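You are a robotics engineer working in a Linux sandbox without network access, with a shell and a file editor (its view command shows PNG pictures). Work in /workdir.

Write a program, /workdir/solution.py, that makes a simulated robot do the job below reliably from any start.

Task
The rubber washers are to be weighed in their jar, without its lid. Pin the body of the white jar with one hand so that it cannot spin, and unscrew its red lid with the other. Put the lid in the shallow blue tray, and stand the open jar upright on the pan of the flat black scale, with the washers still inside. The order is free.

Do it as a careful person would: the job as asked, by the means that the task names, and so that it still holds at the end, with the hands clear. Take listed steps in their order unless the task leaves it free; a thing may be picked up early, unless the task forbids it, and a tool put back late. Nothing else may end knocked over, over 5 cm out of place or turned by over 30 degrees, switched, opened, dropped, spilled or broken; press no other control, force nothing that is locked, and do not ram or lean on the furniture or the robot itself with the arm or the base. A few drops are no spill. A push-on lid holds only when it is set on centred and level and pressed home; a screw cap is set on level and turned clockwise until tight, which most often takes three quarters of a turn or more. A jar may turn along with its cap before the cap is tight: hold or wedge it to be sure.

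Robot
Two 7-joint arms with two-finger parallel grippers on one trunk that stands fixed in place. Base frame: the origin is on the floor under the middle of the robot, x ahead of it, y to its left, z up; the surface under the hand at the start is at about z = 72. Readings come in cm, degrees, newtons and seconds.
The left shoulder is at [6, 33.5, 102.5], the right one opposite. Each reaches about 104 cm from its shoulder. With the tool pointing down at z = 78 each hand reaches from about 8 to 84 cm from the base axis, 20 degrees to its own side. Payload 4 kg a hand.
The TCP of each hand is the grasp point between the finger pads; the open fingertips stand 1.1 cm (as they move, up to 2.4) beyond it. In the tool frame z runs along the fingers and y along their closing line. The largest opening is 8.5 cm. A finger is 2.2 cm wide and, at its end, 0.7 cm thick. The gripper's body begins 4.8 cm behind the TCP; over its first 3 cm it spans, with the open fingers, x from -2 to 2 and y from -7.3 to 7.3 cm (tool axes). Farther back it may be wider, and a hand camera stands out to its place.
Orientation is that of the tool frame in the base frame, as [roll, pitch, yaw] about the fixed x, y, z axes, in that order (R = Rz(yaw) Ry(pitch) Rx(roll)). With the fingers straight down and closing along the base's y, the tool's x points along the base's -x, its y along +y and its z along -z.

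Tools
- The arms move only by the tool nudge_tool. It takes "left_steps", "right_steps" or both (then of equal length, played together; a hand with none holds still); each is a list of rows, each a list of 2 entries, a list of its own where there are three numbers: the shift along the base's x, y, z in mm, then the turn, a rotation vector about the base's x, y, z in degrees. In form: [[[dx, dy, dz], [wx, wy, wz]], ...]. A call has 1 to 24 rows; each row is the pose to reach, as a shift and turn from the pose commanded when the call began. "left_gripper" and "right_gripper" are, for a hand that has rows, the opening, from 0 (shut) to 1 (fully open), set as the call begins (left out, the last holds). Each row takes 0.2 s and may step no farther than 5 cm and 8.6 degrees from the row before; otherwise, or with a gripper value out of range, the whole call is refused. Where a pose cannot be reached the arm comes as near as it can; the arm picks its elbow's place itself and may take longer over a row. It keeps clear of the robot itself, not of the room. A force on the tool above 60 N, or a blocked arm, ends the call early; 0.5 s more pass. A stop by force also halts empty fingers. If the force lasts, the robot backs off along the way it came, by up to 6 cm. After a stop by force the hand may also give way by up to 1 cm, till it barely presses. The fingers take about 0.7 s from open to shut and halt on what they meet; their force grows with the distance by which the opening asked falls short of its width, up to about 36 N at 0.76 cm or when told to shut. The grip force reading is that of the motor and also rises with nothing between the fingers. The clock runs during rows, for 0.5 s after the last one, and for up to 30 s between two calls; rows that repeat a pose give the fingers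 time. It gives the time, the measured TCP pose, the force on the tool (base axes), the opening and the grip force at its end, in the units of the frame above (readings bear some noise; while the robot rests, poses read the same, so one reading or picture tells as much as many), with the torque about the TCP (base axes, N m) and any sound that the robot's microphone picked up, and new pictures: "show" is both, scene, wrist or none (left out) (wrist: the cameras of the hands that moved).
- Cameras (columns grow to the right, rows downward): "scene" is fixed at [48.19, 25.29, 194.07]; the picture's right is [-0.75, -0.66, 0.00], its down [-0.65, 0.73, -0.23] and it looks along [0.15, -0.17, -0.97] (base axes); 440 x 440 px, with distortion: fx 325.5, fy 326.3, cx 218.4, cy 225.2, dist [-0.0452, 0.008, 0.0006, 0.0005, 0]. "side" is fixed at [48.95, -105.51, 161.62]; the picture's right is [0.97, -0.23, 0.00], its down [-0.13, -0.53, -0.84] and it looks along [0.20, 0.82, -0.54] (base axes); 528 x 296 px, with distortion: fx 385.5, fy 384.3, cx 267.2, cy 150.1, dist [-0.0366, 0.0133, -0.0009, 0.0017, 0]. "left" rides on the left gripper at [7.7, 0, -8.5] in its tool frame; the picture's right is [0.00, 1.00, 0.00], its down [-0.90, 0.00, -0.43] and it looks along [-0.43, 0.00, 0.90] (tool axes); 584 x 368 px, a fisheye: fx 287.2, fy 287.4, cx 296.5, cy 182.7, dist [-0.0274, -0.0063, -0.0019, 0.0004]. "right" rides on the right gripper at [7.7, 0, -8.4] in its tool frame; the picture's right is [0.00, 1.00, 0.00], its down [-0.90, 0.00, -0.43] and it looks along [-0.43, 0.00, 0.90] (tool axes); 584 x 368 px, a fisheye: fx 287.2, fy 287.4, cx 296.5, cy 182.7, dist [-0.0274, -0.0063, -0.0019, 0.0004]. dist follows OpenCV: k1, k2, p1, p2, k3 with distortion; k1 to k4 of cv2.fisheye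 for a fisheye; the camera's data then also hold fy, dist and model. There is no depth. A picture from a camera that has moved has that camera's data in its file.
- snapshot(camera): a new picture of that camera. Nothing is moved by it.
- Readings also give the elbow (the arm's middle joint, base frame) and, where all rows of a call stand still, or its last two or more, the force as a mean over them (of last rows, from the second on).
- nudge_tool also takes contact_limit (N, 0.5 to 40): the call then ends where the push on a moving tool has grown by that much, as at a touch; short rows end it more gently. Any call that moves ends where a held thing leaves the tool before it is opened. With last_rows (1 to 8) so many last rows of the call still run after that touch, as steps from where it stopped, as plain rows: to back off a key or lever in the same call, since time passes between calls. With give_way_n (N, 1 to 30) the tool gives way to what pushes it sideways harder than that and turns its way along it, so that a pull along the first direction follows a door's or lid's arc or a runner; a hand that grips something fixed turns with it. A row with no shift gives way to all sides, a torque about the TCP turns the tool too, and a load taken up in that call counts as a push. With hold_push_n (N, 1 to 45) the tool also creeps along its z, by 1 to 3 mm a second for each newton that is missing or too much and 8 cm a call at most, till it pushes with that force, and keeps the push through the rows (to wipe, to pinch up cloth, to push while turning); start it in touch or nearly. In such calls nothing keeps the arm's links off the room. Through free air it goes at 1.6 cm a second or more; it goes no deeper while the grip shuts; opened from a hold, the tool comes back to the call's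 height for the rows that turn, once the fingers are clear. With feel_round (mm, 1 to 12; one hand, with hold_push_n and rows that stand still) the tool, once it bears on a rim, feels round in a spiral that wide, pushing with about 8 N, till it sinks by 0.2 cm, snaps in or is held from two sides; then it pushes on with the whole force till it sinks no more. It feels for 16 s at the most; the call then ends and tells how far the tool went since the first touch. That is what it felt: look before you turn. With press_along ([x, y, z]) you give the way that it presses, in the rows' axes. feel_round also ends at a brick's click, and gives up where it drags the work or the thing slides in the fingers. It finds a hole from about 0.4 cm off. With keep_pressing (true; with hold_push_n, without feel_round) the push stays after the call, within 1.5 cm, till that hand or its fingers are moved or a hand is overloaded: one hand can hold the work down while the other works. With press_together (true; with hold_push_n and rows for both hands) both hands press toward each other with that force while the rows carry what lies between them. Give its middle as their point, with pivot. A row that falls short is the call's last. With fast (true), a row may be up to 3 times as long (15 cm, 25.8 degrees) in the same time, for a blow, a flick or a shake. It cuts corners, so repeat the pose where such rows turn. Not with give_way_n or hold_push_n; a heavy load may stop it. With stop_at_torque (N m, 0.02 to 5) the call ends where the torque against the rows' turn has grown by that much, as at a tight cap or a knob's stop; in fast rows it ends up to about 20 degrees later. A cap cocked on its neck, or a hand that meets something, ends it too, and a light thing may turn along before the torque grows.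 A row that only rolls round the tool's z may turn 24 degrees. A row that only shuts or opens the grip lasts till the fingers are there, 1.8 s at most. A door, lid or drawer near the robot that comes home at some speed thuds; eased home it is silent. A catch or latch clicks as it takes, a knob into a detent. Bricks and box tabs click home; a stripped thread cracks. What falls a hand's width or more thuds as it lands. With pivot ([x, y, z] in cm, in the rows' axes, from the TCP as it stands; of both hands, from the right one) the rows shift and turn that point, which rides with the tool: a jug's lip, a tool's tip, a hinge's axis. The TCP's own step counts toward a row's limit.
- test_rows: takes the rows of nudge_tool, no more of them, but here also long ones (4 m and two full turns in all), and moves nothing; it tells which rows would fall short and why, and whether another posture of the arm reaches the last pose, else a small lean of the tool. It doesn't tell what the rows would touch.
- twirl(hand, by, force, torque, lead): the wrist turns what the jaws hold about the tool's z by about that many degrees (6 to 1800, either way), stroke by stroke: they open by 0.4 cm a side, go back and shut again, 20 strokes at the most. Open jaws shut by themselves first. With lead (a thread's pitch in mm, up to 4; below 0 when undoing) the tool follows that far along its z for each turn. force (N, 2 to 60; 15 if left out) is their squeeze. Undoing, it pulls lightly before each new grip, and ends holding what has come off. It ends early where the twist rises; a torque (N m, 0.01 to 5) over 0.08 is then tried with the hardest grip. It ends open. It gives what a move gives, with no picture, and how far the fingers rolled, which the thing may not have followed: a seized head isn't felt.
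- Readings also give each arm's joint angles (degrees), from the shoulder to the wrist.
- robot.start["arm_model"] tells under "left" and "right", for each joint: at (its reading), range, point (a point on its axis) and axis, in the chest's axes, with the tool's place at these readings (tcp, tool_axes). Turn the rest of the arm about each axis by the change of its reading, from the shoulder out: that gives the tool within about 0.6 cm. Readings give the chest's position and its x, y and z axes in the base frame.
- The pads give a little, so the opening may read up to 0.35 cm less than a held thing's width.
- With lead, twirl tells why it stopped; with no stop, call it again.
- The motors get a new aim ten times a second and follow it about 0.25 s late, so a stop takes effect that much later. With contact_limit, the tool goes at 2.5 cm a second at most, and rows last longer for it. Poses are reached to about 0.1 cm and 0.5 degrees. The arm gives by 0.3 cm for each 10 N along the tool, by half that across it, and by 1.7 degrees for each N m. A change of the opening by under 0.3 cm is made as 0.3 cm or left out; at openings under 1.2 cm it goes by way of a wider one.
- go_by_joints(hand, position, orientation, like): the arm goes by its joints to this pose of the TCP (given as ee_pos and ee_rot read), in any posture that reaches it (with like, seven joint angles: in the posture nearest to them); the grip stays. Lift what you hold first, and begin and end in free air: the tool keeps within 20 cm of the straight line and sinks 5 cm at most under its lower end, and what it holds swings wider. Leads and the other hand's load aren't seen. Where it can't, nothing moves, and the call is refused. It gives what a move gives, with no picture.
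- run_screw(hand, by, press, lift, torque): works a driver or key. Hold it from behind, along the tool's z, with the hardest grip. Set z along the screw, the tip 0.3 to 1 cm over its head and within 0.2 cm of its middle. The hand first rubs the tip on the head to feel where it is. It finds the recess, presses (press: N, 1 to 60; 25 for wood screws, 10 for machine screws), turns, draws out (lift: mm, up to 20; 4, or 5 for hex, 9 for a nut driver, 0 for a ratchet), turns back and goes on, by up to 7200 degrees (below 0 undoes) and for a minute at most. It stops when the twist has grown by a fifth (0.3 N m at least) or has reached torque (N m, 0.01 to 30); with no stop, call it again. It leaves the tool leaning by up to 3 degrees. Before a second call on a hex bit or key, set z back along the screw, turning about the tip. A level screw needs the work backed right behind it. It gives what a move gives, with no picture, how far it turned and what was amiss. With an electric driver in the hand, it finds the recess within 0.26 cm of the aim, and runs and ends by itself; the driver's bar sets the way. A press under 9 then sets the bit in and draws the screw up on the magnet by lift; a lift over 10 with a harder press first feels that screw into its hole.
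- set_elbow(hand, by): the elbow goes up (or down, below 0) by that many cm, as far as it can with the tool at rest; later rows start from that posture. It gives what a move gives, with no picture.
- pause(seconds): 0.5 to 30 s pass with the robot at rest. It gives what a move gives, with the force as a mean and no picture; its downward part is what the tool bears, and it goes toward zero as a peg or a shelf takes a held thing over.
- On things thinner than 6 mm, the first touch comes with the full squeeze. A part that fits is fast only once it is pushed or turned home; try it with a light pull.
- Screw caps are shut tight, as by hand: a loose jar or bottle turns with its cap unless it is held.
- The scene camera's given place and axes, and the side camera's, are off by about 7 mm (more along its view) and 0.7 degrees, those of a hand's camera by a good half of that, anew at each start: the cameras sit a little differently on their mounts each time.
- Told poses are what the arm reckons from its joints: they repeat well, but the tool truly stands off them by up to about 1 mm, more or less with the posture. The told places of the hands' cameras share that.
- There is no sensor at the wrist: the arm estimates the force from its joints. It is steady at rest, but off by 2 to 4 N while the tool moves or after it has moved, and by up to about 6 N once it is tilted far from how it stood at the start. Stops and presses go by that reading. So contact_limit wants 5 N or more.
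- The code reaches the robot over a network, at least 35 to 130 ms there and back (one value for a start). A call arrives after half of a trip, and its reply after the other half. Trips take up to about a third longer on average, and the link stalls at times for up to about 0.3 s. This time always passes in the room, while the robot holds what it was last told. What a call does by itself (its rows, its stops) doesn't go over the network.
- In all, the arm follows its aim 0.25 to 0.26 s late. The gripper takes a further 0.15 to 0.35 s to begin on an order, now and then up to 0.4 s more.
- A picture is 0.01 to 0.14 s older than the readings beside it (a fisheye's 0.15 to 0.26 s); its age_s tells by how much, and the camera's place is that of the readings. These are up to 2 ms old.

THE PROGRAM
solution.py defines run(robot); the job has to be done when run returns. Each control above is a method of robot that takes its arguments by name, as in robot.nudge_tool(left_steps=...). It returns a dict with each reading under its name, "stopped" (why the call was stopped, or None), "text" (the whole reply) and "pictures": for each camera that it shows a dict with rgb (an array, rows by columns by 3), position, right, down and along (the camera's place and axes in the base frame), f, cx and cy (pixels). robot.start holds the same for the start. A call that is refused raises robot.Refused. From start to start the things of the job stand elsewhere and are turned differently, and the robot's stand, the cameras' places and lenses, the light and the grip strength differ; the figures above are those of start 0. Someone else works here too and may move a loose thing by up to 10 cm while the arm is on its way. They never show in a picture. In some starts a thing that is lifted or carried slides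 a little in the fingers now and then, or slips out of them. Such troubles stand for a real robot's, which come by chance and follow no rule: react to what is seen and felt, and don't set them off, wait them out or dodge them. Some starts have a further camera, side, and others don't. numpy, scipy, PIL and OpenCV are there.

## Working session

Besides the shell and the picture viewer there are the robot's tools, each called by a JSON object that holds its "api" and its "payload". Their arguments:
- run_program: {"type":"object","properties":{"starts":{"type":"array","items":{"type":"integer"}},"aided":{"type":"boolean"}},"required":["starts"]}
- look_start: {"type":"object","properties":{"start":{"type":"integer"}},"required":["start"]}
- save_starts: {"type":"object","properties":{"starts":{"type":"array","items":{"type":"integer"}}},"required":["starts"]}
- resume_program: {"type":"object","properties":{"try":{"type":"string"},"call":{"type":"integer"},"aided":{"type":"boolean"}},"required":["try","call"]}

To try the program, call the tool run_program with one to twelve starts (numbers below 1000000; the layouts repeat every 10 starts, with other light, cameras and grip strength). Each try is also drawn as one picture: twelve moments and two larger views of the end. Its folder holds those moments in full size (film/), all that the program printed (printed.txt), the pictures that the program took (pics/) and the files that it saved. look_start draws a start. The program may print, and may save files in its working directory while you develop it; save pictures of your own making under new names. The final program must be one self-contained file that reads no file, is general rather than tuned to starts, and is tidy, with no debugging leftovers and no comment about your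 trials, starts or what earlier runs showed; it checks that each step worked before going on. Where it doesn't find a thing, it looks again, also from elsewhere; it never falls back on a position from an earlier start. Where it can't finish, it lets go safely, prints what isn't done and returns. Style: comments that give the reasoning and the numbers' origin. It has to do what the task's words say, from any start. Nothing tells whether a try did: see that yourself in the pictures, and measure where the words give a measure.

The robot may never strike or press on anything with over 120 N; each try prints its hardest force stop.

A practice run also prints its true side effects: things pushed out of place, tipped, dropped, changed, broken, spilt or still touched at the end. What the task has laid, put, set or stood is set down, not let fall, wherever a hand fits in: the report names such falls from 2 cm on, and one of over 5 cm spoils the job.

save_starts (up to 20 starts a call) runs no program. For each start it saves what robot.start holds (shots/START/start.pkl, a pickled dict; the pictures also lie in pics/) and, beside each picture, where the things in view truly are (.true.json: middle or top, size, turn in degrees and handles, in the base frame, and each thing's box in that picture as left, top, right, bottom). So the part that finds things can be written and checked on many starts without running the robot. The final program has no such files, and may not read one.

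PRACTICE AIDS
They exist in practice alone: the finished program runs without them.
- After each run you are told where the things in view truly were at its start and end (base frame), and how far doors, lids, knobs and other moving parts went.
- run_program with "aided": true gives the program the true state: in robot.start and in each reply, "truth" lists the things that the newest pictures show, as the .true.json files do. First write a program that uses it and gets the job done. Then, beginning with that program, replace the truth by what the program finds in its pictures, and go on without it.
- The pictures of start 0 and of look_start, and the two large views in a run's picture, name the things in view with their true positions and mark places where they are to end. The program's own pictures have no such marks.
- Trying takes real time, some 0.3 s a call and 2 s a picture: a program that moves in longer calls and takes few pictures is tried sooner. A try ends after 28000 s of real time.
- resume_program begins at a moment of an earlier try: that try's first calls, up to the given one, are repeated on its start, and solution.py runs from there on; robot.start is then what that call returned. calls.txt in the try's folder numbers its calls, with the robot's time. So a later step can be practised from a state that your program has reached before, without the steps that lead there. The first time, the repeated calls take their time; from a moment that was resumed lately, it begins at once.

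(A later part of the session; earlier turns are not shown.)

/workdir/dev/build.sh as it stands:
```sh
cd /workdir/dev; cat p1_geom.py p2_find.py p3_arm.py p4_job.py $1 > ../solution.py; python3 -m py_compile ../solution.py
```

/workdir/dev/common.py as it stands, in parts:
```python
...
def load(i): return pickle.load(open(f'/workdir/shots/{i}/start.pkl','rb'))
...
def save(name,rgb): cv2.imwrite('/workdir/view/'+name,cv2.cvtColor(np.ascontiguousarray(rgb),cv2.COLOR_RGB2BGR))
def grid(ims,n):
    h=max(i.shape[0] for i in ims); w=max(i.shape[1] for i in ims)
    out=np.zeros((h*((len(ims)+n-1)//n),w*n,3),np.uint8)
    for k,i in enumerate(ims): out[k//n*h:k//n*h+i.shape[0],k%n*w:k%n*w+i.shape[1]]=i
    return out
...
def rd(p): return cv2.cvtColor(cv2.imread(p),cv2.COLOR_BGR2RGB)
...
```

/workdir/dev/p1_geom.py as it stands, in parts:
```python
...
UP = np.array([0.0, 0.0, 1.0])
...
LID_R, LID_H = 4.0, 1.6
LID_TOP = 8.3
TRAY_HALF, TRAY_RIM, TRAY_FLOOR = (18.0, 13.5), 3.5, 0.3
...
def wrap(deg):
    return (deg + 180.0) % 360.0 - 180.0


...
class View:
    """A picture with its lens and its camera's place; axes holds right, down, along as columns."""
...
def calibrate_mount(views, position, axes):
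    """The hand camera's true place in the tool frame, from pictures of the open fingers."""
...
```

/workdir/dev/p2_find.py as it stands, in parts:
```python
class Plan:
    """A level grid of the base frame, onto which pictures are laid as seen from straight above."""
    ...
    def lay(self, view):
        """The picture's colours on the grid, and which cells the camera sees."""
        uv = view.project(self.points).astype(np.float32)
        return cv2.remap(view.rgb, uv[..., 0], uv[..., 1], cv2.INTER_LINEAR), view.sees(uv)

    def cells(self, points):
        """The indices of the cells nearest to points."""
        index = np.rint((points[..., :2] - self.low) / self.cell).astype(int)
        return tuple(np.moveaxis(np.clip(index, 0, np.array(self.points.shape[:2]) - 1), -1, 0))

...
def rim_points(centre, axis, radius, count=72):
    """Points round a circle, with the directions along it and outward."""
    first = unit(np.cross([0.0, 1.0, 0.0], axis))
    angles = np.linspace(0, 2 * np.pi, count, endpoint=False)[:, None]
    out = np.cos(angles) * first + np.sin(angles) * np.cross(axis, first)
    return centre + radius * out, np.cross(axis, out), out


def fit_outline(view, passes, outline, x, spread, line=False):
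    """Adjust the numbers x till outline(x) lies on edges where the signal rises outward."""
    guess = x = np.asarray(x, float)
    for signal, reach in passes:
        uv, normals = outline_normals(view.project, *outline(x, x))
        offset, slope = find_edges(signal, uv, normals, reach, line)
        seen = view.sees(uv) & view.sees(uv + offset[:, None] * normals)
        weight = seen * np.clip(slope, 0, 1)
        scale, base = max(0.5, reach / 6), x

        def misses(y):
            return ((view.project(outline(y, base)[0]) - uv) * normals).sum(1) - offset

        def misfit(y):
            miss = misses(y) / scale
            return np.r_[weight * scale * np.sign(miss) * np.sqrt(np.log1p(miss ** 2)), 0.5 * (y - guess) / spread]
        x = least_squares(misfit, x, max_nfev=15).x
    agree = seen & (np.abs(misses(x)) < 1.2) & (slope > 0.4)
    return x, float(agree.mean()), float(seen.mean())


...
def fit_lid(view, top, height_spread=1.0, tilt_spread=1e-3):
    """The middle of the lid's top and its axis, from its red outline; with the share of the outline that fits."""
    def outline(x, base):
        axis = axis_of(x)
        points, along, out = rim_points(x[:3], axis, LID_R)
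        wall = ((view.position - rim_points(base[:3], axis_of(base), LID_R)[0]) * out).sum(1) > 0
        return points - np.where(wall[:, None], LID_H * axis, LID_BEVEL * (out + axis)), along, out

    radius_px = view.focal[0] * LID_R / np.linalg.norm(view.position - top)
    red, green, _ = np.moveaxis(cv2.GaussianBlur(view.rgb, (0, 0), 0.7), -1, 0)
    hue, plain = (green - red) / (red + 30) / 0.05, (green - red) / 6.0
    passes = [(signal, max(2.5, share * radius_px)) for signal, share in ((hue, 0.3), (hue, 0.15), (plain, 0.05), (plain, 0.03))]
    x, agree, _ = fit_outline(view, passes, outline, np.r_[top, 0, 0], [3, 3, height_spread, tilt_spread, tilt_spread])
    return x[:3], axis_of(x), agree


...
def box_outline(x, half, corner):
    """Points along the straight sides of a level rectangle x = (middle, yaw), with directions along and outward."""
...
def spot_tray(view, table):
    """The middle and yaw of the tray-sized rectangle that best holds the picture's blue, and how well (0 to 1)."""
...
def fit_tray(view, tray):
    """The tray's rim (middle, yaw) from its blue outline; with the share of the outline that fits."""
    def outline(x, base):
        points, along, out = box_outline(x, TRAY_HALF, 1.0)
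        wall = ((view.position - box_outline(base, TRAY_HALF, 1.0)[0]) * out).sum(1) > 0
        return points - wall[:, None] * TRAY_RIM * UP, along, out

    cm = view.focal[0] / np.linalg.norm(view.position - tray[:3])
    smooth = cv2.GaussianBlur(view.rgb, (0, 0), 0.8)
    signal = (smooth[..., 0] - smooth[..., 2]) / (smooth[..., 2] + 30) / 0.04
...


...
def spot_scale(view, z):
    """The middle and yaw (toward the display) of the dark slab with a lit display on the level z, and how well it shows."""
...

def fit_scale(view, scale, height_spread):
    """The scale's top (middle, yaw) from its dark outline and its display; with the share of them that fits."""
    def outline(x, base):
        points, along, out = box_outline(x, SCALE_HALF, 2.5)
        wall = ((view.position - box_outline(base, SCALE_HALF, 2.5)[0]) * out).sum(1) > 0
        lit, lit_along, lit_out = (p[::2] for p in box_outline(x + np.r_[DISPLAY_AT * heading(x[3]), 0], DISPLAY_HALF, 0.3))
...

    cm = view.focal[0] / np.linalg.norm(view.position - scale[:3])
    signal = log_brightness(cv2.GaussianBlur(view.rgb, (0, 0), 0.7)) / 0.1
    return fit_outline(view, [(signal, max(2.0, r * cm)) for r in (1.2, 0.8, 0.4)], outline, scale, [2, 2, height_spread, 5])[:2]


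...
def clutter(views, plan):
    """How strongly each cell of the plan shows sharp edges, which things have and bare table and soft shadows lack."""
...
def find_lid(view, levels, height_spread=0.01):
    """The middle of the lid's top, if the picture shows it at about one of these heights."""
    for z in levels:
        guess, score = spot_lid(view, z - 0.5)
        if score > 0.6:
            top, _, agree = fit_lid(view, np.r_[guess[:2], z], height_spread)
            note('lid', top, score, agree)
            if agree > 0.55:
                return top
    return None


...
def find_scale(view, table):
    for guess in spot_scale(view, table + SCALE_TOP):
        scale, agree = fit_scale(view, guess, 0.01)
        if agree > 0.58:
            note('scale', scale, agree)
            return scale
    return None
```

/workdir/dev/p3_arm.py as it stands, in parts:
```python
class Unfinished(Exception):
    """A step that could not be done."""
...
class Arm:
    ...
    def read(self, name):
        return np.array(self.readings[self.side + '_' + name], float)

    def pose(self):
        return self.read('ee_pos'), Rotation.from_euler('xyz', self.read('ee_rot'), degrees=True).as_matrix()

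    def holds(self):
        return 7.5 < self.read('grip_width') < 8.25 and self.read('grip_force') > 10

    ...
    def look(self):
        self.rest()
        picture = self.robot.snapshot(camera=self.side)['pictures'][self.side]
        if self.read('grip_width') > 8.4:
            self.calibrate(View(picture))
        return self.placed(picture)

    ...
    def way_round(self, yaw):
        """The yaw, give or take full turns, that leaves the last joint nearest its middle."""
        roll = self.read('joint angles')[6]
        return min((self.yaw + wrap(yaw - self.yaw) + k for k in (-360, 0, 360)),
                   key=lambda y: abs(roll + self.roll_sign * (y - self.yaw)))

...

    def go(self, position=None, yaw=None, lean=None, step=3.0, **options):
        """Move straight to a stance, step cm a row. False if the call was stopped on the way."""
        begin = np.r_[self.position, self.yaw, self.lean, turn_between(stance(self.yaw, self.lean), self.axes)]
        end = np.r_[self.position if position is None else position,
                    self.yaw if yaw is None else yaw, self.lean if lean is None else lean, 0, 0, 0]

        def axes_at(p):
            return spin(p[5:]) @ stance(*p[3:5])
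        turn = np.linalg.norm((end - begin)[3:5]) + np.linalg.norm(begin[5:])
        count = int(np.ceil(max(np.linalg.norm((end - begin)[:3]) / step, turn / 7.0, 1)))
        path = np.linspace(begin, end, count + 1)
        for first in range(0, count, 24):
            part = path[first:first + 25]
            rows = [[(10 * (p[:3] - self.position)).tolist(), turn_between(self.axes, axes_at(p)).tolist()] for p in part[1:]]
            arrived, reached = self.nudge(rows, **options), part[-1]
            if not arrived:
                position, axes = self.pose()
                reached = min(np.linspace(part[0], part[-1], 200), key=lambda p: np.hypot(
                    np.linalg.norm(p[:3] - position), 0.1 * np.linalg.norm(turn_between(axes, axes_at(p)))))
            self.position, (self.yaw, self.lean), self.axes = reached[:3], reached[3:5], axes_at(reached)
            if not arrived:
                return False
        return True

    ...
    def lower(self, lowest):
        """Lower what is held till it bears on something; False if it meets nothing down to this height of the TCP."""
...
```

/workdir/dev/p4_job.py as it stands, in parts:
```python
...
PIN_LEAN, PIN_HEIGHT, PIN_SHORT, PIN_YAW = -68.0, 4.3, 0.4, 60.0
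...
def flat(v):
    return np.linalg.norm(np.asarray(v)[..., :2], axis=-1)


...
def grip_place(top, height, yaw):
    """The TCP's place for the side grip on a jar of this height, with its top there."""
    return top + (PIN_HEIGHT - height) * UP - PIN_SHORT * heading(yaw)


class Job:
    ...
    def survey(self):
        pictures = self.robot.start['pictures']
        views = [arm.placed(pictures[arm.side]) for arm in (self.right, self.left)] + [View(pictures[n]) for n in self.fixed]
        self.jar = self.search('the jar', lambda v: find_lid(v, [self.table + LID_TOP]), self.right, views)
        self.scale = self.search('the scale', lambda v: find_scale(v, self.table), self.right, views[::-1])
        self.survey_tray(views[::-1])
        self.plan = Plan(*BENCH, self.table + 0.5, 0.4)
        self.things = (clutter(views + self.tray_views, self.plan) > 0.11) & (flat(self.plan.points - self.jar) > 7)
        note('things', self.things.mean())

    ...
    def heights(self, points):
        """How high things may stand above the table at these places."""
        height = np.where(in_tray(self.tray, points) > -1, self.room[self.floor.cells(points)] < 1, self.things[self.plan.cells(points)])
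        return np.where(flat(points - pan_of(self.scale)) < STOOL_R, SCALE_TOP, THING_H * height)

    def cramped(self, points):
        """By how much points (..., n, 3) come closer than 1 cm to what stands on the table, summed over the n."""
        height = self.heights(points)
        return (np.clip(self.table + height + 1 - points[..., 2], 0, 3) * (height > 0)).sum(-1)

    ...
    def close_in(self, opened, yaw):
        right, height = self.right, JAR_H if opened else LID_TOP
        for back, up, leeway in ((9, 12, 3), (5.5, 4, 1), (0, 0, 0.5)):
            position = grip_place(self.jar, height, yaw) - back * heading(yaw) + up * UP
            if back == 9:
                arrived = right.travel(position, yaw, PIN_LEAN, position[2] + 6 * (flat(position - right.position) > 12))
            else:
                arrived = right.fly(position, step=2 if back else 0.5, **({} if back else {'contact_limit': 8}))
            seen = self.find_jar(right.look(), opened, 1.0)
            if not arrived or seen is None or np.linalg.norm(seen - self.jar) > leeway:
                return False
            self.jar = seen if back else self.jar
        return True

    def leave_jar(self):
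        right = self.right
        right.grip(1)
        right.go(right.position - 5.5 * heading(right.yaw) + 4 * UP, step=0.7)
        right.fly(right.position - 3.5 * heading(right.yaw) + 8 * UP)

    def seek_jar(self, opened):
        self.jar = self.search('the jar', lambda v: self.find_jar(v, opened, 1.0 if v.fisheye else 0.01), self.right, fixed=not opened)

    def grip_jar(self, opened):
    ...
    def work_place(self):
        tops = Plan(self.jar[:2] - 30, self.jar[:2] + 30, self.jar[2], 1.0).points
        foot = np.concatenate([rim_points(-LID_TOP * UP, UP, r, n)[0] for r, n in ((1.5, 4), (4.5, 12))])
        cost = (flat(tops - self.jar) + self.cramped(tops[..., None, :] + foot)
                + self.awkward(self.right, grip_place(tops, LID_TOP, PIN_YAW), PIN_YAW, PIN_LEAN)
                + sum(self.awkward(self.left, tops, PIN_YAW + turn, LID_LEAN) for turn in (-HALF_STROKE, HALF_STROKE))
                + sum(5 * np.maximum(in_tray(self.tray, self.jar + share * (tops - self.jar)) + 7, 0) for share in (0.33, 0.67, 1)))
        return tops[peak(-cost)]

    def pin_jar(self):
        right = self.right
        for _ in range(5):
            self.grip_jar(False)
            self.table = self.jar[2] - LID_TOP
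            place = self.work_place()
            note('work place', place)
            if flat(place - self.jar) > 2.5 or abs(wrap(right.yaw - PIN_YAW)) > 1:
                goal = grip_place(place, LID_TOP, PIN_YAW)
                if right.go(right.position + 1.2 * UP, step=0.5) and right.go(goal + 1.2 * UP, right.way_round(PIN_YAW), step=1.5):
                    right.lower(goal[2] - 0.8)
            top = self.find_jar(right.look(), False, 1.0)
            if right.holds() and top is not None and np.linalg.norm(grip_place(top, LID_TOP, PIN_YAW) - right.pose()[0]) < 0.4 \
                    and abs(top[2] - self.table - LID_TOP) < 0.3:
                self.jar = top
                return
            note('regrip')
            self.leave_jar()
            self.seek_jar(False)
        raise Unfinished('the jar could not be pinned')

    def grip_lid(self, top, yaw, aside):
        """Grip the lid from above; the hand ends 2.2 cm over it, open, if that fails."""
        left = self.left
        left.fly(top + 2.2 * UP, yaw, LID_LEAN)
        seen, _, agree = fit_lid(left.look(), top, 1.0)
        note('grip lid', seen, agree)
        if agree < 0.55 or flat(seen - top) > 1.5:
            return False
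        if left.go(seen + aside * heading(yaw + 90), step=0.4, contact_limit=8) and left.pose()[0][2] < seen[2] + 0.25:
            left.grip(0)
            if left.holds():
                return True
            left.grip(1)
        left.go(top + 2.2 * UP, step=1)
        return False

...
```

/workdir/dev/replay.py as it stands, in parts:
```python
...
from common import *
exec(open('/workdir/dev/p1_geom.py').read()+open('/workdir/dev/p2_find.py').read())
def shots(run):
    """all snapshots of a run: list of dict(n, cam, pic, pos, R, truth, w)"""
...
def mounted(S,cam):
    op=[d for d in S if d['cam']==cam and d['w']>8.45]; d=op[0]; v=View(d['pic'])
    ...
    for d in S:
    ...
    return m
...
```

```bash
cd /workdir/runs; sed -n 6,30p 011_start9/trace.txt | cut -c1-130; echo; sed -n 6,62p 011_start0/trace.txt | cut -c1-130; cd ../dev; python3 -c "
from common import *
a=sorted(glob.glob('/workdir/runs/011_start9/pics/*left.png'))[1:4]+sorted(glob.glob('/workdir/runs/011_start0/pics/*right.png'))[4:7]
save('s.png',grid([cv2.resize(rd(f),None,fx=.8,fy=.8) for f in a],3))"
```

```text
      TRUE wooden footstool [80.8, -31.5, 77.0] -55.0 0
  # lid [63.98, -0.11, 80.3] 0.98 0.85
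  # scale [78.33, -32.29, 83.8, 180.61] 0.65
  # tray [70.59, 28.41, 75.5, 84.9] 0.77 1.00
1 7.2 l 24 [42.42, 17.69, 107.87] [180.0, 0.0, -17.9] F [0.5, -0.1, 0.9] w 8.53 0 q [10, 12, -17, 87, 4, 81, -8] 
2 8.2 l 2 [42.43, 17.71, 107.87] [180.0, 0.0, -4.6] F [0.5, 0.2, 1.2] w 8.53 0 q [11, 12, -15, 87, 3, 81, -21] 
3 10.5 l 7 [56.77, 29.93, 108.59] [-179.8, -24.9, -4.8] F [0.4, 0.2, 0.4] w 8.53 0 q [-4, 10, -8, 93, 2, 52, 0] 
  # tray [70.8, 29.03, 75.5, 85.3] 0.82 0.50
  # tray [70.74, 28.42, 75.5, 85.19] 0.82 0.50
  # tray [71.24, 27.02, 75.5, 84.97] 0.85 0.98
9 16.7 l 7 [60.31, 18.54, 108.63] [179.8, -25.0, 39.5] F [0.5, -0.8, -0.3] w 8.53 0 q [33, 26, 10, 71, 19, 73, -68] 
  # tray [70.61, 28.75, 75.49, 86.01] 0.81 0.53
  # tray [70.57, 28.78, 75.49, 85.89] 0.82 0.49
  # tray [71.22, 27.0, 75.5, 84.92] 0.75 0.89
15 24.3 l 12 [60.95, 36.24, 108.65] [-179.7, -25.2, -40.9] F [1.0, -0.1, 0.3] w 8.53 0 q [-34, 24, -31, 77, -7, 65, 50] 
  # tray [70.95, 28.58, 75.49, 85.05] 0.83 0.50
  # tray [70.95, 28.58, 75.5, 85.06] 0.83 0.50
  # tray [71.27, 27.04, 75.5, 84.85] 0.86 0.98
21 30.6 l 6 [57.61, 28.65, 108.65] [-179.8, -25.1, -5.6] F [0.6, 1.2, -1.7] w 8.53 0 q [-12, 12, -21, 92, 7, 52, -5] 
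  # tray [70.76, 29.01, 75.49, 85.29] 0.82 0.49
  # tray [70.72, 28.48, 75.49, 85.12] 0.82 0.50
  # tray [71.23, 27.02, 75.5, 85.01] 0.84 0.97
CRASH Traceback (most recent call last):
  File "solution.py", line 950, in run
    try: _run(Spy(robot))

  # lid [69.27, -0.23, 80.3] 0.75 0.58
  # scale [83.16, -29.63, 83.8, 182.49] 0.76
  # tray [67.71, 41.64, 75.5, 50.17] 0.55 0.73
1 8.4 l 24 [42.2, 18.42, 110.05] [-179.9, 0.0, -13.1] F [-2.2, 0.5, 1.0] w 8.53 0 q [17, 11, -6, 84, 1, 85, -10] 
2 9.6 l 3 [42.17, 18.41, 110.05] [-179.9, 0.0, 7.8] F [-0.7, 0.5, 1.5] w 8.53 0 q [19, 11, -4, 84, 1, 85, -30] 
3 12.1 l 9 [53.97, 40.23, 108.33] [180.0, -25.0, 7.5] F [-2.4, -0.8, 0.3] w 8.53 0 q [-3, 7, 7, 98, -2, 50, 3] 
  # tray [68.61, 42.22, 75.49, 49.91] 0.76 0.73
  # room 8.20
  # things 0.18
  # grip yaw 60.00
6 18.2 r 18 [42.88, -16.61, 109.01] [-179.8, -0.1, 60.0] F [1.0, 0.1, 0.7] w 8.53 0 q [6, 14, -23, 83, 5, 84, 31] 
7 20.8 r 10 [64.58, -8.3, 94.34] [-179.6, -67.8, 60.0] F [1.5, -2.0, 0.8] w 8.53 0 q [-39, 70, -71, 106, -34, 0, 109] 
      TRUE wooden footstool [85.8, -31.5, 77.0] -55.0 0
      TRUE white cement pack [93.8, -10.5, 75.0] None None
8 21.9 r 2 [64.66, -8.36, 88.32] [180.0, -68.1, 59.9] F [1.7, -2.2, 0.8] w 8.53 0 q [-39, 80, -72, 106, -28, -4, 112] 
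  # lid [69.03, 0.05, 80.31] 0.98 0.96
11 25.1 r 5 [66.07, -5.03, 80.28] [-179.8, -68.1, 59.7] F [1.7, -0.6, 1.3] w 8.53 0 q [-34, 93, -71, 101, -20, -8, 114] 
  # lid [69.04, 0.06, 80.31] 0.98 0.96
14 30.2 r 14 [68.85, -0.24, 76.34] [-179.9, -68.0, 59.8] F [2.5, -2.0, 0.6] w 8.53 0 q [-27, 98, -71, 92, -18, -8, 114] 
  # lid [69.03, 0.01, 80.35] 0.98 0.85
17 33.6 r 1 [68.84, -0.29, 76.35] [-179.9, -68.0, 59.7] F [2.2, -2.0, 0.5] w 7.8 36 q [-27, 98, -71, 92, -18, -8, 114] 
  # work place [57.04, 3.06, 80.31]
18 34.9 r 3 [68.82, -0.29, 77.56] [-179.9, -68.0, 59.7] F [1.7, -1.8, -0.9] w 7.8 35 q [-27, 96, -71, 92, -18, -8, 113] 
      TRUE washer jar [69.0, 0.0, 77.2] -70.0 0
      TRUE washer jar lid [69.0, 0.0, 80.7] -70.0 0
19 37.2 r 9 [56.82, 2.75, 77.55] [-179.9, -68.0, 59.7] F [1.9, -0.9, -0.5] w 7.8 35 q [-29, 106, -76, 114, -13, -32, 116] 
      TRUE washer jar [57.0, 3.0, 77.2] -70.0 0
      TRUE washer jar lid [57.0, 3.0, 80.7] -70.0 0
20 40.2 r 20 [56.85, 2.71, 76.79] [-179.8, -67.9, 59.7] F [1.1, -0.2, 2.2] w 7.8 35 q [-29, 106, -75, 113, -12, -31, 116] STOP tou
      TRUE washer jar [57.0, 3.0, 76.4] -70.0 0
      TRUE washer jar lid [57.0, 3.0, 80.0] -70.0 0
21 41.9 r 13 [56.86, 2.75, 76.77] [-179.9, -67.9, 59.7] F [1.6, -0.4, 2.9] w 7.8 35 q [-29, 106, -75, 113, -12, -31, 115] STOP tou
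22 42.7 r 1 [56.86, 2.75, 76.76] [-179.8, -67.9, 59.7] F [1.6, -0.3, 3.1] w 7.8 36 q [-29, 106, -75, 113, -12, -31, 115] 
  # lid [57.05, 3.07, 80.77] 0.98 0.85
  # regrip
25 45.1 r 1 [56.85, 2.76, 76.66] [-179.8, -67.9, 59.7] F [0.8, -0.6, 0.7] w 8.53 0 q [-29, 106, -75, 113, -12, -31, 115] 
      TRUE washer jar [57.0, 3.0, 76.3] -70.0 5
      TRUE washer jar lid [57.2, 3.2, 79.8] -70.0 5
26 47.7 r 10 [54.08, -2.07, 80.62] [-179.8, -67.9, 59.6] F [1.8, -0.8, -0.4] w 8.53 0 q [-36, 101, -75, 123, -15, -32, 115] 
27 48.9 r 3 [52.39, -5.1, 88.7] [-179.9, -67.8, 59.6] F [1.9, -1.2, -0.8] w 8.53 0 q [-40, 88, -80, 129, -24, -31, 111] 
  # lid [57.5, 3.64, 79.88] 0.98 0.78
  # grip yaw 60.00
30 51.5 r 1 [52.85, -4.45, 87.78] [-179.8, -67.9, 59.7] F [1.6, -1.5, -0.3] w 8.53 0 q [-39, 90, -79, 128, -23, -31, 111] 
  # lid [57.43, 3.61, 80.01] 0.98 0.75
33 54.9 r 5 [54.44, -1.5, 79.9] [-179.9, -68.0, 59.7] F [1.6, -1.9, 0.6] w 8.53 0 q [-35, 102, -75, 121, -14, -32, 115] 
  # lid [57.3, 3.71, 80.07] 0.98 0.57
36 60.2 r 14 [57.14, 3.39, 75.94] [-179.8, -67.9, 59.6] F [1.2, -1.5, 0.0] w 8.53 0 q [-28, 107, -75, 112, -11, -31, 115] 
  # lid [57.32, 3.37, 80.44] 0.98 0.35
39 62.8 r 1 [57.1, 3.39, 75.97] [-179.8, -67.9, 59.6] F [1.1, -1.4, -0.1] w 8.53 0 q [-28, 107, -75, 112, -11, -31, 115] 
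40 65.3 r 10 [54.37, -1.37, 79.97] [-179.8, -67.9, 59.7] F [2.8, -1.5, -0.3] w 8.53 0 q [-35, 102, -75, 122, -14, -32, 114] 
41 66.7 r 3 [52.58, -4.42, 88.03] [-179.9, -67.9, 59.7] F [1.2, -2.0, -0.8] w 8.53 0 q [-39, 89, -80, 128, -23, -32, 110] 
  # lid [57.57, 3.73, 79.91] 0.98 0.78
  # grip yaw 60.00
44 69.3 r 1 [52.92, -4.41, 87.76] [-179.8, -67.9, 59.7] F [0.8, -2.3, -0.5] w 8.53 0 q [-39, 89, -79, 128, -22, -31, 110] 
  # lid [57.4, 3.62, 80.12] 0.98 0.74
47 72.6 r 5 [54.49, -1.49, 80.06] [-179.8, -68.0, 59.6] F [1.5, -0.9, 0.0] w 8.53 0 q [-35, 102, -75, 121, -14, -32, 115] 
  # lid [57.48, 3.72, 80.09] 0.98 0.51
```

View /workdir/view/s.png

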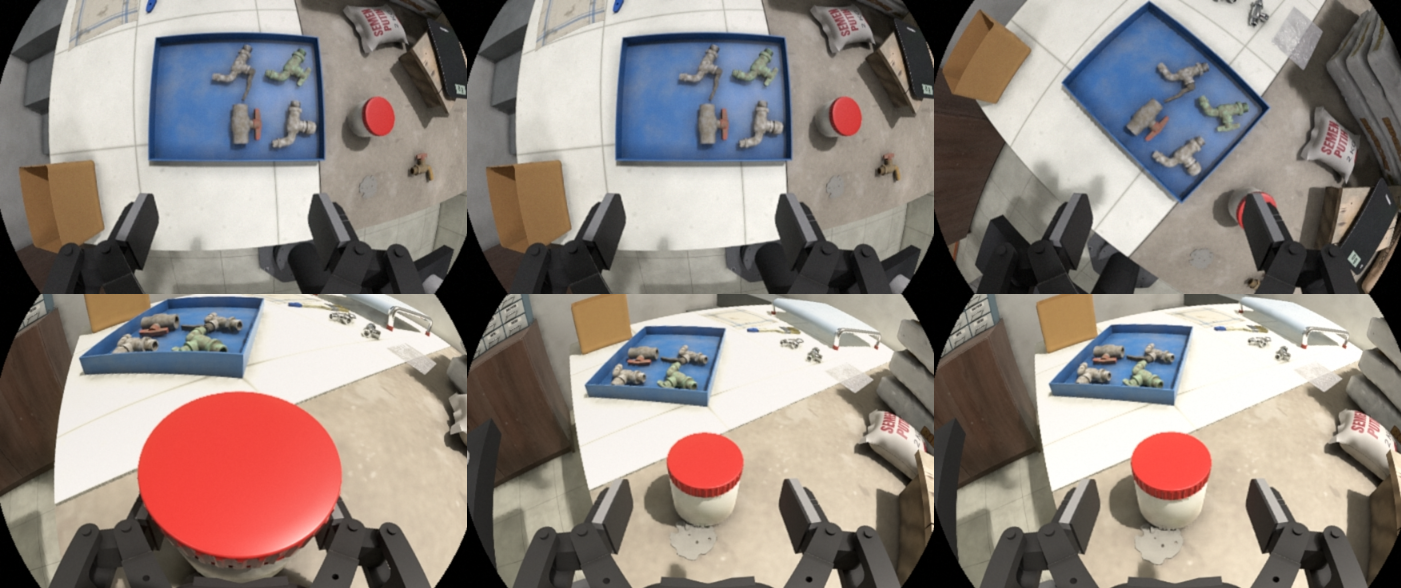

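```bash
cd /workdir/dev; cat >> replay.py <<'E'
def note(*a): pass
def first_views(run):
    s=pickle.load(open(f'/workdir/runs/{run}/log.pkl','rb'))[0][2]; out=[]
    for h in ('right','left'):
        c=s['pictures'][h]; v=View(c)
        R=Rotation.from_euler('xyz',s[h+'_ee_rot'],degrees=True).as_matrix(); p=np.array(s[h+'_ee_pos'])
        pos,ax=calibrate_mount([v],(v.position-p)@R,R.T@v.axes)[:2]; out.append(View(c,p+R@pos,R@ax))
    return out+[View(s['pictures'][c]) for c in ('scene','side') if c in s['pictures']]
E
python3 - <<'E'
from replay import *
ims=[]
for run in ('011_start0','011_start7','011_start9'):
    V=first_views(run); S=shots(run); mounted(S,'left'); V=V[:3]+[S[0]['view']]
    plan=Plan((35,-28),(80,22),72.3,.25)
    for v in V: ims.append(np.clip(plan.lay(v)[0]*1.2,0,255).astype(np.uint8)[::-1,::-1])
    p2=Plan((35,-28),(80,22),72.3,.4)
    for c in (clutter(V,p2),clutter(V[:2]+V[3:],p2)):
        im=np.dstack([np.clip(c/.12,0,1)*255]*3); im[c>.11]=(255,0,0); im[(c>.06)&(c<=.11)]=(255,255,0)
        ims.append(cv2.resize(im.astype(np.uint8),ims[0].shape[1::-1],interpolation=0)[::-1,::-1])
save('s.png',grid(ims,6))
for run in ('011_start0','011_start7','010_start4'):
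    L=pickle.load(open(f'/workdir/runs/{run}/log.pkl','rb'))
    E=np.array([r['right_elbow'] for n,a,r in L if r and 'right_elbow' in r]); print(run,E[E[:,2].argmin()],E[E[:,1].argmin()],E[E[:,1].argmax()])
E
```

```text
011_start0 [ 41.29 -52.71  90.81] [ 32.69 -64.81 109.51] [ 16.01 -32.51 143.4 ]
011_start7 [ 43.49 -48.4   91.07] [ 39.4  -58.32 106.9 ] [ 42.72 -13.61 109.7 ]
010_start4 [ 39.8  -12.99 117.48] [ 24.2  -46.   138.11] [ 23.99  -2.31 125.  ]
```

View /workdir/view/s.png

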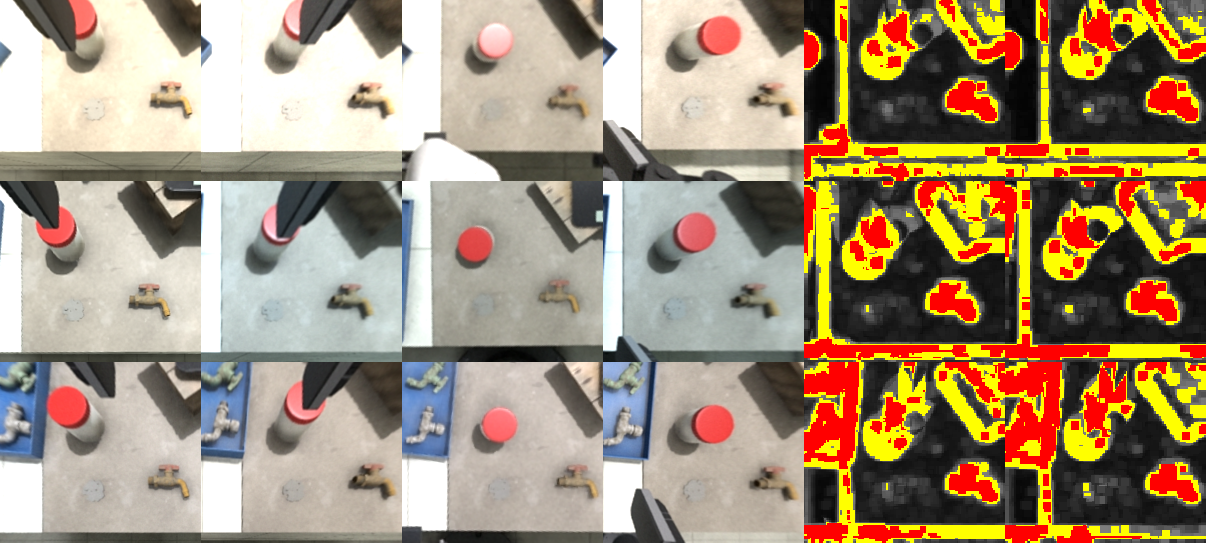

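```bash
cd /workdir/dev; python3 - <<'E'
s=open('p2_find.py').read()
# free margin of box outlines
s=s.replace('''        points, along, out = box_outline(x, TRAY_HALF, 1.0)
        wall = ((view.position - box_outline(base, TRAY_HALF, 1.0)[0]) * out).sum(1) > 0
        return points - wall[:, None] * TRAY_RIM * UP, along, out''','''        points, along, out = box_outline(x, TRAY_HALF, 1.0)
        wall = ((view.position - box_outline(base, TRAY_HALF, 1.0)[0]) * out).sum(1) > 0
        return points + x[4] * out - wall[:, None] * TRAY_RIM * UP, along, out''')
s=s.replace('''    return fit_outline(view, [(signal, max(2.5, r * cm)) for r in (2, 1, 0.4)], outline, tray, [2, 2, 0.01, 5])[:2]''',
'''    x, agree = fit_outline(view, [(signal, max(2.5, r * cm)) for r in (2, 1, 0.4)], outline, np.r_[tray, 0], [2, 2, 0.01, 5, 0.1])
    return x[:4], agree''')
s=s.replace("return np.r_[points - wall[:, None] * 0.3 * UP, lit], np.r_[along, lit_along], np.r_[out, -lit_out]",
"""out = np.r_[out, -lit_out]
        return np.r_[points - wall[:, None] * 0.3 * UP, lit] + x[4] * out, np.r_[along, lit_along], out""")
s=s.replace('''    return fit_outline(view, [(signal, max(2.0, r * cm)) for r in (1.2, 0.8, 0.4)], outline, scale, [2, 2, height_spread, 5])[:2]''',
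'''    x, agree = fit_outline(view, [(signal, max(2.0, r * cm)) for r in (1.2, 0.8, 0.4)], outline, np.r_[scale, 0], [2, 2, 0.01, 5, 0.03])
    return x[:4], agree''').replace("def fit_scale(view, scale, height_spread):","def fit_scale(view, scale):").replace("fit_scale(view, guess, 0.01)","fit_scale(view, guess)")
s=s.replace("return x, float(agree.mean()), float(seen.mean())","return x, float(agree.mean())").replace("x, agree, _ = fit_outline","x, agree = fit_outline")
s=s.replace("fit_lid(view, np.r_[guess[:2], z], height_spread)","fit_lid(view, np.r_[guess[:2], z], height_spread, 0.05 * height_spread)")
open('p2_find.py','w').write(s)
s=open('p3_arm.py').read()
s=s.replace('''    def go(self, position''','''    def raise_elbow(self):
        if self.read('elbow')[2] < self.shoulder[2] + 12:
            self.readings.update(self.robot.set_elbow(hand=self.side, by=30))

    def go(self, position''')
open('p3_arm.py','w').write(s)
s=open('p4_job.py').read()
s=s.replace('''        self.things = (clutter(views + self.tray_views, self.plan) > 0.11) & (flat(self.plan.points - self.jar) > 7)
        note('things', self.things.mean())''','''        self.rough = clutter(views[:2] + self.tray_views, self.plan) * (flat(self.plan.points - self.jar) > 8.5)''')
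s=s.replace("self.things[self.plan.cells(points)])","self.rough[self.plan.cells(points)] > 0.11)")
s=s.replace('''        foot = np.concatenate([rim_points(-LID_TOP * UP, UP, r, n)[0] for r, n in ((1.5, 4), (4.5, 12))])
        cost = (flat(tops - self.jar) + self.cramped(tops[..., None, :] + foot)''','''        foot = np.concatenate([rim_points(0, UP, r, n)[0] for r, n in ((1.5, 6), (3, 12), (4.5, 18))])
        rough = self.rough[self.plan.cells(tops[..., None, :] + foot)].max(-1)
        cost = (flat(tops - self.jar) + 300 * np.maximum(rough - 0.025, 0)''')
i=s.index("    def pin_jar"); j=s.index("    def grip_lid")
s=s[:i]+'''    def pin_jar(self):
        right = self.right
        self.grip_jar(False)
        self.table = self.jar[2] - LID_TOP
        for _ in range(8):
            place = self.work_place()
            note('work place', place)
            if flat(place - self.jar) > 2.5 or abs(wrap(right.yaw - PIN_YAW)) > 1:
                goal = np.r_[grip_place(place, LID_TOP, PIN_YAW)[:2], right.position[2]]
                if right.go(right.position + 1.2 * UP, step=0.5) and right.go(goal + 1.2 * UP, right.way_round(PIN_YAW), step=1.5):
                    right.lower(goal[2] - 1.2)
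            top, axis, agree = fit_lid(right.look(), right.pose()[0] - grip_place(0, LID_TOP, right.yaw), 1.0, 0.05)
            note('pinned', top, axis, agree)
            if right.holds() and agree > 0.55:
                self.jar = top
                if top[2] > self.table + LID_TOP + 0.25 + LID_R * flat(axis):
                    self.rough[flat(self.plan.points - top) < LID_R] += 0.05
                    continue
                if np.linalg.norm(grip_place(top, LID_TOP, PIN_YAW) - right.pose()[0]) < 0.4 and flat(axis) < 0.05:
                    return
            note('regrip')
            self.leave_jar()
            self.seek_jar(False)
            self.grip_jar(False)
        raise Unfinished('the jar could not be pinned')

'''+s[j:]
s=s.replace('''position[2] + 6 * (flat(position - right.position) > 12))
''','''position[2] + 6 * (flat(position - right.position) > 12))
                right.raise_elbow()
''')
open('p4_job.py','w').write(s)
E
python3 - <<'E'
from replay import *
np.set_printoptions(suppress=True)
for run in ('011_start9','011_start0','011_start7'):
    S=shots(run); mounted(S,'left')
    for d in [d for d in S if d['cam']=='left'][:3:2]:
        g,sc=spot_tray(d['view'],72); x,a=fit_tray(d['view'],g); print(run,round(sc,2),x.round(2),round(a,2),d['truth']['stock tray']['centre'])
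for k in (0,7,1,2,9):
    S=shots(f'010_start{k}'); mounted(S,'right')
    for d in [d for d in S if d['cam']=='right' and (d['n']<7 or d['n'] in(102,103))]:
        print(k,d['n'],[(np.round(x[:2]-np.array(d['truth']['kitchen scale']['centre'][:2]),1).tolist(),round(a,2)) for x,a in (fit_scale(d['view'],g) for g in spot_scale(d['view'],83.8)[:3])])
E
sh build.sh p9_debug.py
```

```text
011_start9 0.82 [70.62 28.71 75.5  85.16] 1.0 [70.9, 28.6, 73.7]
011_start9 0.81 [70.63 28.51 75.5  85.11] 0.91 [70.9, 28.6, 73.7]
011_start0 0.75 [68.35 42.15 75.5  49.93] 0.96 [68.4, 41.7, 73.7]
011_start7 0.9 [ 57.87  36.37  75.5  175.07] 1.0 [58.0, 36.3, 73.7]
011_start7 0.25 [54.2  41.11 75.5  84.97] 0.29 [58.0, 36.3, 73.7]Traceback (most recent call last):
  File "<stdin>", line 10, in <module>
  File "<stdin>", line 10, in <genexpr>
  File "<string>", line 390, in fit_scale
  File "<string>", line 236, in fit_outline
  File "<string>", line 384, in outline
ValueError: operands could not be broadcast together with shapes (5,) (4,) 
```

{"api": "run_program", "payload": {"starts": [9,0], "aided": true}}

```text
start 9: the program ran to its end; ended at 0 s after 0 calls; force stops 0; side effects: none; picture: runs/012_start9/film.png
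truly, at the start (base frame, cm): washer jar middle [64.0, 0.0, 76.0], turned -70.0 degrees; washer jar lid middle [64.0, 0.0, 79.5], turned -70.0 degrees; stock tray middle [70.9, 28.6, 73.7], turned 85.0 degrees; kitchen scale pan top [80.8, -31.0, 83.8], turned -90.0 degrees; kitchen scale tare button middle [70.4, -36.5, 83.9], slid to -0.0 (shut 0.0, open 0.2); brass tap middle [49.3, -20.2, 73.4], turned -91.0 degrees; brass tap handle middle [53.4, -20.1, 73.0], turned to 0.0 degrees (shut 0.0, open 90.0); kitchen scale middle [79.0, -31.0, 82.9], turned -90.0 degrees; round-knob tap handle middle [62.9, 14.2, 73.7], turned to 0.0 degrees (shut 0.0, open 90.0); round-knob tap middle [63.7, 18.4, 73.7], turned 167.0 degrees; ball valve handle middle [64.4, 25.1, 73.3], turned to 0.0 degrees (shut 0.0, open 90.0); ball valve middle [64.6, 28.1, 74.1], turned 176.0 degrees; wooden footstool middle [80.8, -31.5, 77.0], turned -55.0 degrees
truly, at the end (base frame, cm): washer jar middle [64.0, 0.0, 76.0], turned -70.0 degrees; washer jar lid middle [64.0, 0.0, 79.5], turned -70.0 degrees; stock tray middle [70.9, 28.6, 73.7], turned 85.0 degrees; kitchen scale pan top [80.8, -31.0, 83.8], turned -90.0 degrees; kitchen scale tare button middle [70.4, -36.5, 83.9], slid to -0.0 (shut 0.0, open 0.2); brass tap middle [49.3, -20.2, 73.4], turned -91.0 degrees; brass tap handle middle [53.4, -20.1, 73.0], turned to 0.0 degrees (shut 0.0, open 90.0); kitchen scale middle [79.0, -31.0, 82.9], turned -90.0 degrees; round-knob tap handle middle [62.9, 14.2, 73.7], turned to 0.0 degrees (shut 0.0, open 90.0); round-knob tap middle [63.7, 18.4, 73.7], turned 167.0 degrees; ball valve handle middle [64.4, 25.1, 73.3], turned to 0.0 degrees (shut 0.0, open 90.0); ball valve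 middle [64.6, 28.1, 74.1], turned 176.0 degrees; wooden footstool middle [80.8, -31.5, 77.0], turned -55.0 degrees
truly, parts that move: kitchen scale tare button slides from 0 (shut) to 2 (open) mm: -0 at the start, -0 to -0 on the way, -0 at the end; brass tap handle turns from 0 (shut) to 90 (open) degrees: 0 at the start, 0 to 0 on the way, 0 at the end; round-knob tap handle turns from 0 (shut) to 90 (open) degrees: 0 at the start, 0 to 0 on the way, 0 at the end; ball valve handle turns from 0 (shut) to 90 (open) degrees: 0 at the start, 0 to 0 on the way, 0 at the end
CRASH ne
    lit, lit_along, lit_out = (p[::2] for p in box_outline(x + np.r_[DISPLAY_AT * heading(x[3]), 0], DISPLAY_HALF, 0.3))
                                                           ~~^~~~~~~~~~~~~~~~~~~~~~~~~~~~~~~~~~~~~~
ValueError: operands could not be broadcast together with shapes (5,) (4,)

start 0: the program ran to its end; ended at 0 s after 0 calls; force stops 0; side effects: none; picture: runs/012_start0/film.png
truly, at the start (base frame, cm): washer jar middle [69.0, 0.0, 76.0], turned -70.0 degrees; washer jar lid middle [69.0, 0.0, 79.5], turned -70.0 degrees; stock tray middle [68.4, 41.7, 73.7], turned 50.0 degrees; kitchen scale pan top [85.8, -31.0, 83.8], turned -90.0 degrees; brass tap middle [54.3, -20.2, 73.4], turned -91.0 degrees; brass tap handle middle [58.4, -20.1, 73.0], turned to 0.0 degrees (shut 0.0, open 90.0); round-knob tap handle middle [53.5, 34.6, 73.7], turned to 0.0 degrees (shut 0.0, open 90.0); tee-handled tap handle middle [62.5, 28.0, 73.5], turned to 0.0 degrees (shut 0.0, open 90.0); round-knob tap middle [56.7, 37.5, 73.7], turned 132.0 degrees; tee-handled tap middle [66.4, 29.2, 73.8], turned 105.0 degrees
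truly, at the end (base frame, cm): washer jar middle [69.0, 0.0, 76.0], turned -70.0 degrees; washer jar lid middle [69.0, 0.0, 79.5], turned -70.0 degrees; stock tray middle [68.4, 41.7, 73.7], turned 50.0 degrees; kitchen scale pan top [85.8, -31.0, 83.8], turned -90.0 degrees; brass tap middle [54.3, -20.2, 73.4], turned -91.0 degrees; brass tap handle middle [58.4, -20.1, 73.0], turned to 0.0 degrees (shut 0.0, open 90.0); round-knob tap handle middle [53.5, 34.6, 73.7], turned to 0.0 degrees (shut 0.0, open 90.0); tee-handled tap handle middle [62.5, 28.0, 73.5], turned to 0.0 degrees (shut 0.0, open 90.0); round-knob tap middle [56.7, 37.5, 73.7], turned 132.0 degrees; tee-handled tap middle [66.4, 29.2, 73.8], turned 105.0 degrees
truly, parts that move: brass tap handle turns from 0 (shut) to 90 (open) degrees: 0 at the start, 0 to 0 on the way, 0 at the end; round-knob tap handle turns from 0 (shut) to 90 (open) degrees: 0 at the start, 0 to 0 on the way, 0 at the end; tee-handled tap handle turns from 0 (shut) to 90 (open) degrees: 0 at the start, 0 to 0 on the way, 0 at the end
CRASH ne
    lit, lit_along, lit_out = (p[::2] for p in box_outline(x + np.r_[DISPLAY_AT * heading(x[3]), 0], DISPLAY_HALF, 0.3))
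                                                           ~~^~~~~~~~~~~~~~~~~~~~~~~~~~~~~~~~~~~~~~
ValueError: operands could not be broadcast together with shapes (5,) (4,)
```

```bash
cd /workdir/dev; sed -i 's/box_outline(x + np.r_\[DISPLAY_AT \* heading(x\[3\]), 0\]/box_outline(x[:4] + np.r_[DISPLAY_AT * heading(x[3]), 0]/' p2_find.py
python3 - <<'E'
from replay import *
np.set_printoptions(suppress=True)
for k in (0,7,1,2,9):
    S=shots(f'010_start{k}'); mounted(S,'right')
    for d in [d for d in S if d['cam']=='right' and (d['n']<7 or d['n'] in(102,103))]:
        print(k,d['n'],[(np.round(x[:2]-np.array(d['truth']['kitchen scale']['centre'][:2]),1).tolist(),round(a,2)) for x,a in (fit_scale(d['view'],g) for g in spot_scale(d['view'],83.8)[:3])])
E
sh build.sh p9_debug.py; grep -E "^[0-9]|#" ../runs/011_start7/trace.txt | tail -42 | cut -c1-140
```

```text
0 5 [([6.1, 0.1], 0.33), ([16.2, -29.0], 0.24), ([12.6, -22.9], 0.38)]
7 5 [([26.5, 85.4], 0.22), ([25.0, -35.5], 0.22), ([24.8, 90.5], 0.27)]
1 5 [([25.8, 91.3], 0.21), ([-0.1, 0.0], 0.53), ([27.3, 95.6], 0.15)]
1 103 [([0.1, 0.1], 0.76), ([-0.5, 4.6], 0.19), ([-5.7, 2.4], 0.19)]
2 5 [([-0.1, -0.0], 0.65), ([4.4, 5.2], 0.28), ([6.6, 0.0], 0.4)]
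2 102 [([0.1, -0.1], 0.81), ([-0.1, 3.7], 0.27), ([-1.4, 3.4], 0.15)]
9 5 [([-0.1, -0.0], 0.53), ([4.5, 5.1], 0.27), ([17.6, -34.4], 0.14)]
56 93.4 l 10 [59.06, 8.0, 80.61] [179.8, 25.3, 94.9] F [-1.6, -0.7, 1.9] w 7.99 44 q [13, 48, 0, 88, -37, 43, -80] 
57 94.4 l 2 [59.04, 8.0, 80.84] [179.8, 25.2, 94.8] F [-1.6, -0.9, -5.5] w 7.99 43 q [13, 47, 0, 88, -37, 43, -81] 
  # pull 0.34
59 96.6 l 2 [59.12, 7.92, 80.6] [179.9, 25.3, 94.7] F [-1.1, 1.1, 0.3] w 7.99 44 q [13, 48, 0, 88, -37, 43, -80] 
60 97.6 l 1 [59.06, 7.96, 80.5] [179.8, 25.3, 94.7] F [-0.8, 1.2, -0.1] w 8.53 0 q [13, 48, 0, 88, -37, 43, -80] 
61 98.8 l 3 [59.11, 7.96, 82.77] [179.8, 25.3, 94.7] F [-1.1, 0.2, -1.5] w 8.53 0 q [13, 46, 1, 87, -36, 45, -82] 
62 101.5 l 10 [59.03, 7.98, 82.62] [179.8, 25.0, 24.7] F [-2.0, -0.5, 0.3] w 8.53 0 q [15, 65, -6, 44, -11, 90, -41] 
  # grip lid [59.06, 7.98, 80.52] 1.00
65 105.2 l 6 [59.01, 7.98, 80.53] [179.8, 25.1, 24.9] F [-1.0, 0.9, -0.2] w 8.53 0 q [15, 66, -6, 45, -12, 88, -40] 
66 107.1 l 1 [59.09, 7.99, 80.62] [179.7, 25.1, 24.9] F [-2.1, 0.4, 2.8] w 8.02 43 q [14, 66, -6, 45, -12, 88, -40] 
67 109.8 l 10 [59.04, 8.04, 80.7] [179.7, 25.2, 95.0] F [-1.3, -0.1, 2.0] w 8.02 43 q [13, 47, 0, 88, -37, 43, -80] 
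68 110.8 l 2 [59.03, 8.09, 81.17] [179.9, 25.1, 94.9] F [-0.4, 1.4, -1.7] w 8.02 43 q [13, 47, 1, 88, -37, 44, -81] 
  # pull 0.01
70 113.8 l 6 [59.05, 8.02, 82.85] [179.8, 25.1, 94.8] F [-1.6, 1.2, -1.7] w 8.02 43 q [14, 45, 2, 87, -36, 46, -82] 
  # pull 0.01
72 117.2 l 8 [64.65, 17.6, 82.85] [179.9, 25.1, 94.8] F [-1.5, 0.7, -1.4] w 8.02 43 q [4, 50, 3, 77, -34, 55, -77] 
  # lid place [68.08, 39.87, 72.39] 80.00
73 118.4 l 3 [64.52, 17.56, 82.82] [179.8, 25.2, 79.8] F [-1.1, 0.3, -1.1] w 8.02 43 q [3, 54, 1, 68, -29, 65, -68] 
74 121.5 l 12 [68.04, 39.96, 82.82] [179.8, 25.3, 80.0] F [-0.6, 0.6, -1.3] w 8.02 44 q [-16, 63, 4, 46, -26, 84, -56] 
75 122.5 l 2 [68.06, 39.93, 79.68] [179.8, 25.3, 80.0] F [-1.2, 0.6, -0.8] w 8.02 43 q [-16, 66, 3, 47, -26, 81, -55] 
  # landing 0.81 0.18
80 126.8 l 10 [68.06, 39.92, 74.74] [179.8, 25.3, 80.0] F [-1.4, 1.6, 0.7] w 8.02 43 q [-16, 69, 3, 48, -26, 76, -53] 
81 130.2 l 17 [68.1, 39.93, 73.96] [179.8, 25.2, 79.9] F [-1.6, 1.5, 1.2] w 8.02 44 q [-16, 70, 3, 48, -26, 76, -53] STOP touch
82 131.9 l 8 [68.11, 39.94, 73.96] [179.8, 25.2, 79.9] F [-1.6, 0.9, 0.5] w 8.02 43 q [-16, 70, 3, 48, -26, 76, -53] STOP touch
83 132.8 l 1 [68.1, 39.88, 73.98] [179.8, 25.2, 80.0] F [-1.1, 1.0, 0.0] w 8.02 43 q [-16, 70, 3, 48, -26, 76, -53] 
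84 133.8 l 1 [68.1, 39.89, 73.96] [179.8, 25.2, 79.4] F [-1.1, 0.8, -0.9] w 8.53 0 q [-16, 70, 3, 48, -26, 76, -52] 
85 135.8 l 7 [68.08, 39.86, 80.96] [179.8, 25.2, 79.4] F [-1.0, -0.5, -1.7] w 8.53 0 q [-16, 65, 3, 47, -25, 82, -55] 
  # lid [68.08, 39.89, 73.86] 0.97 0.94
88 139.7 l 6 [68.04, 39.93, 98.13] [180.0, 0.2, 80.0] F [-0.8, 0.5, -1.4] w 8.53 0 q [-1, 48, 14, 46, -11, 87, -68] 
93 143.5 r 5 [58.82, 7.65, 80.9] [-179.7, -68.1, 59.4] F [-0.8, -0.1, 0.1] w 7.85 44 q [-20, 100, -79, 109, -16, -33, 112] 
94 147.4 r 15 [65.38, -2.31, 90.18] [-179.5, -67.9, -42.3] F [-1.1, -0.5, 0.6] w 7.85 44 q [29, 81, -67, 62, -55, -117, 57] 
  # scale [78.97, -25.78, 83.88, 181.86] 0.68
97 154.2 r 19 [80.41, -25.76, 90.19] [179.9, -67.9, 5.8] F [-1.2, 0.0, 0.9] w 7.85 43 q [-25, 63, -50, 103, -18, -48, 54] 
  # in hand [80.87, -25.7, 93.77] [0.0, 0.0, 1.0] 1.00 [80.77, -25.72, 83.88]
102 160.4 r 3 [80.41, -25.81, 88.92] [179.8, -67.9, 5.8] F [-0.6, 0.0, 1.0] w 7.85 43 q [-24, 64, -49, 103, -17, -49, 53] 
103 163.6 r 18 [80.45, -25.79, 88.21] [-179.8, -68.1, 5.5] F [-0.9, -1.0, 2.6] w 7.85 44 q [-24, 66, -49, 102, -16, -50, 52] STOP touch
104 165.5 r 11 [80.41, -25.76, 88.21] [-179.8, -68.1, 5.5] F [-1.2, -1.1, 2.8] w 7.85 43 q [-24, 65, -49, 103, -16, -50, 52] STOP touch
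105 166.3 r 1 [80.41, -25.75, 88.21] [-179.9, -68.1, 5.5] F [-1.3, -1.0, 2.3] w 7.85 43 q [-24, 65, -49, 103, -16, -50, 52] 
106 167.6 r 1 [80.41, -25.75, 88.2] [-179.9, -68.1, 5.5] F [-1.1, -0.9, 1.7] w 8.53 0 q [-24, 65, -49, 103, -16, -50, 52] 
107 170.2 r 10 [74.95, -26.33, 92.21] [-179.8, -68.1, 5.5] F [-1.7, -0.5, 0.7] w 8.53 0 q [-28, 58, -52, 114, -18, -54, 50] 
108 171.4 r 3 [71.43, -26.73, 100.18] [-179.9, -68.1, 5.5] F [-1.0, -1.2, 1.9] w 8.53 0 q [-32, 45, -56, 118, -27, -47, 51] 
  # rim [80.81, -25.71, 91.85] [0.01, -0.0, 1.0] 1.00 1.00
```

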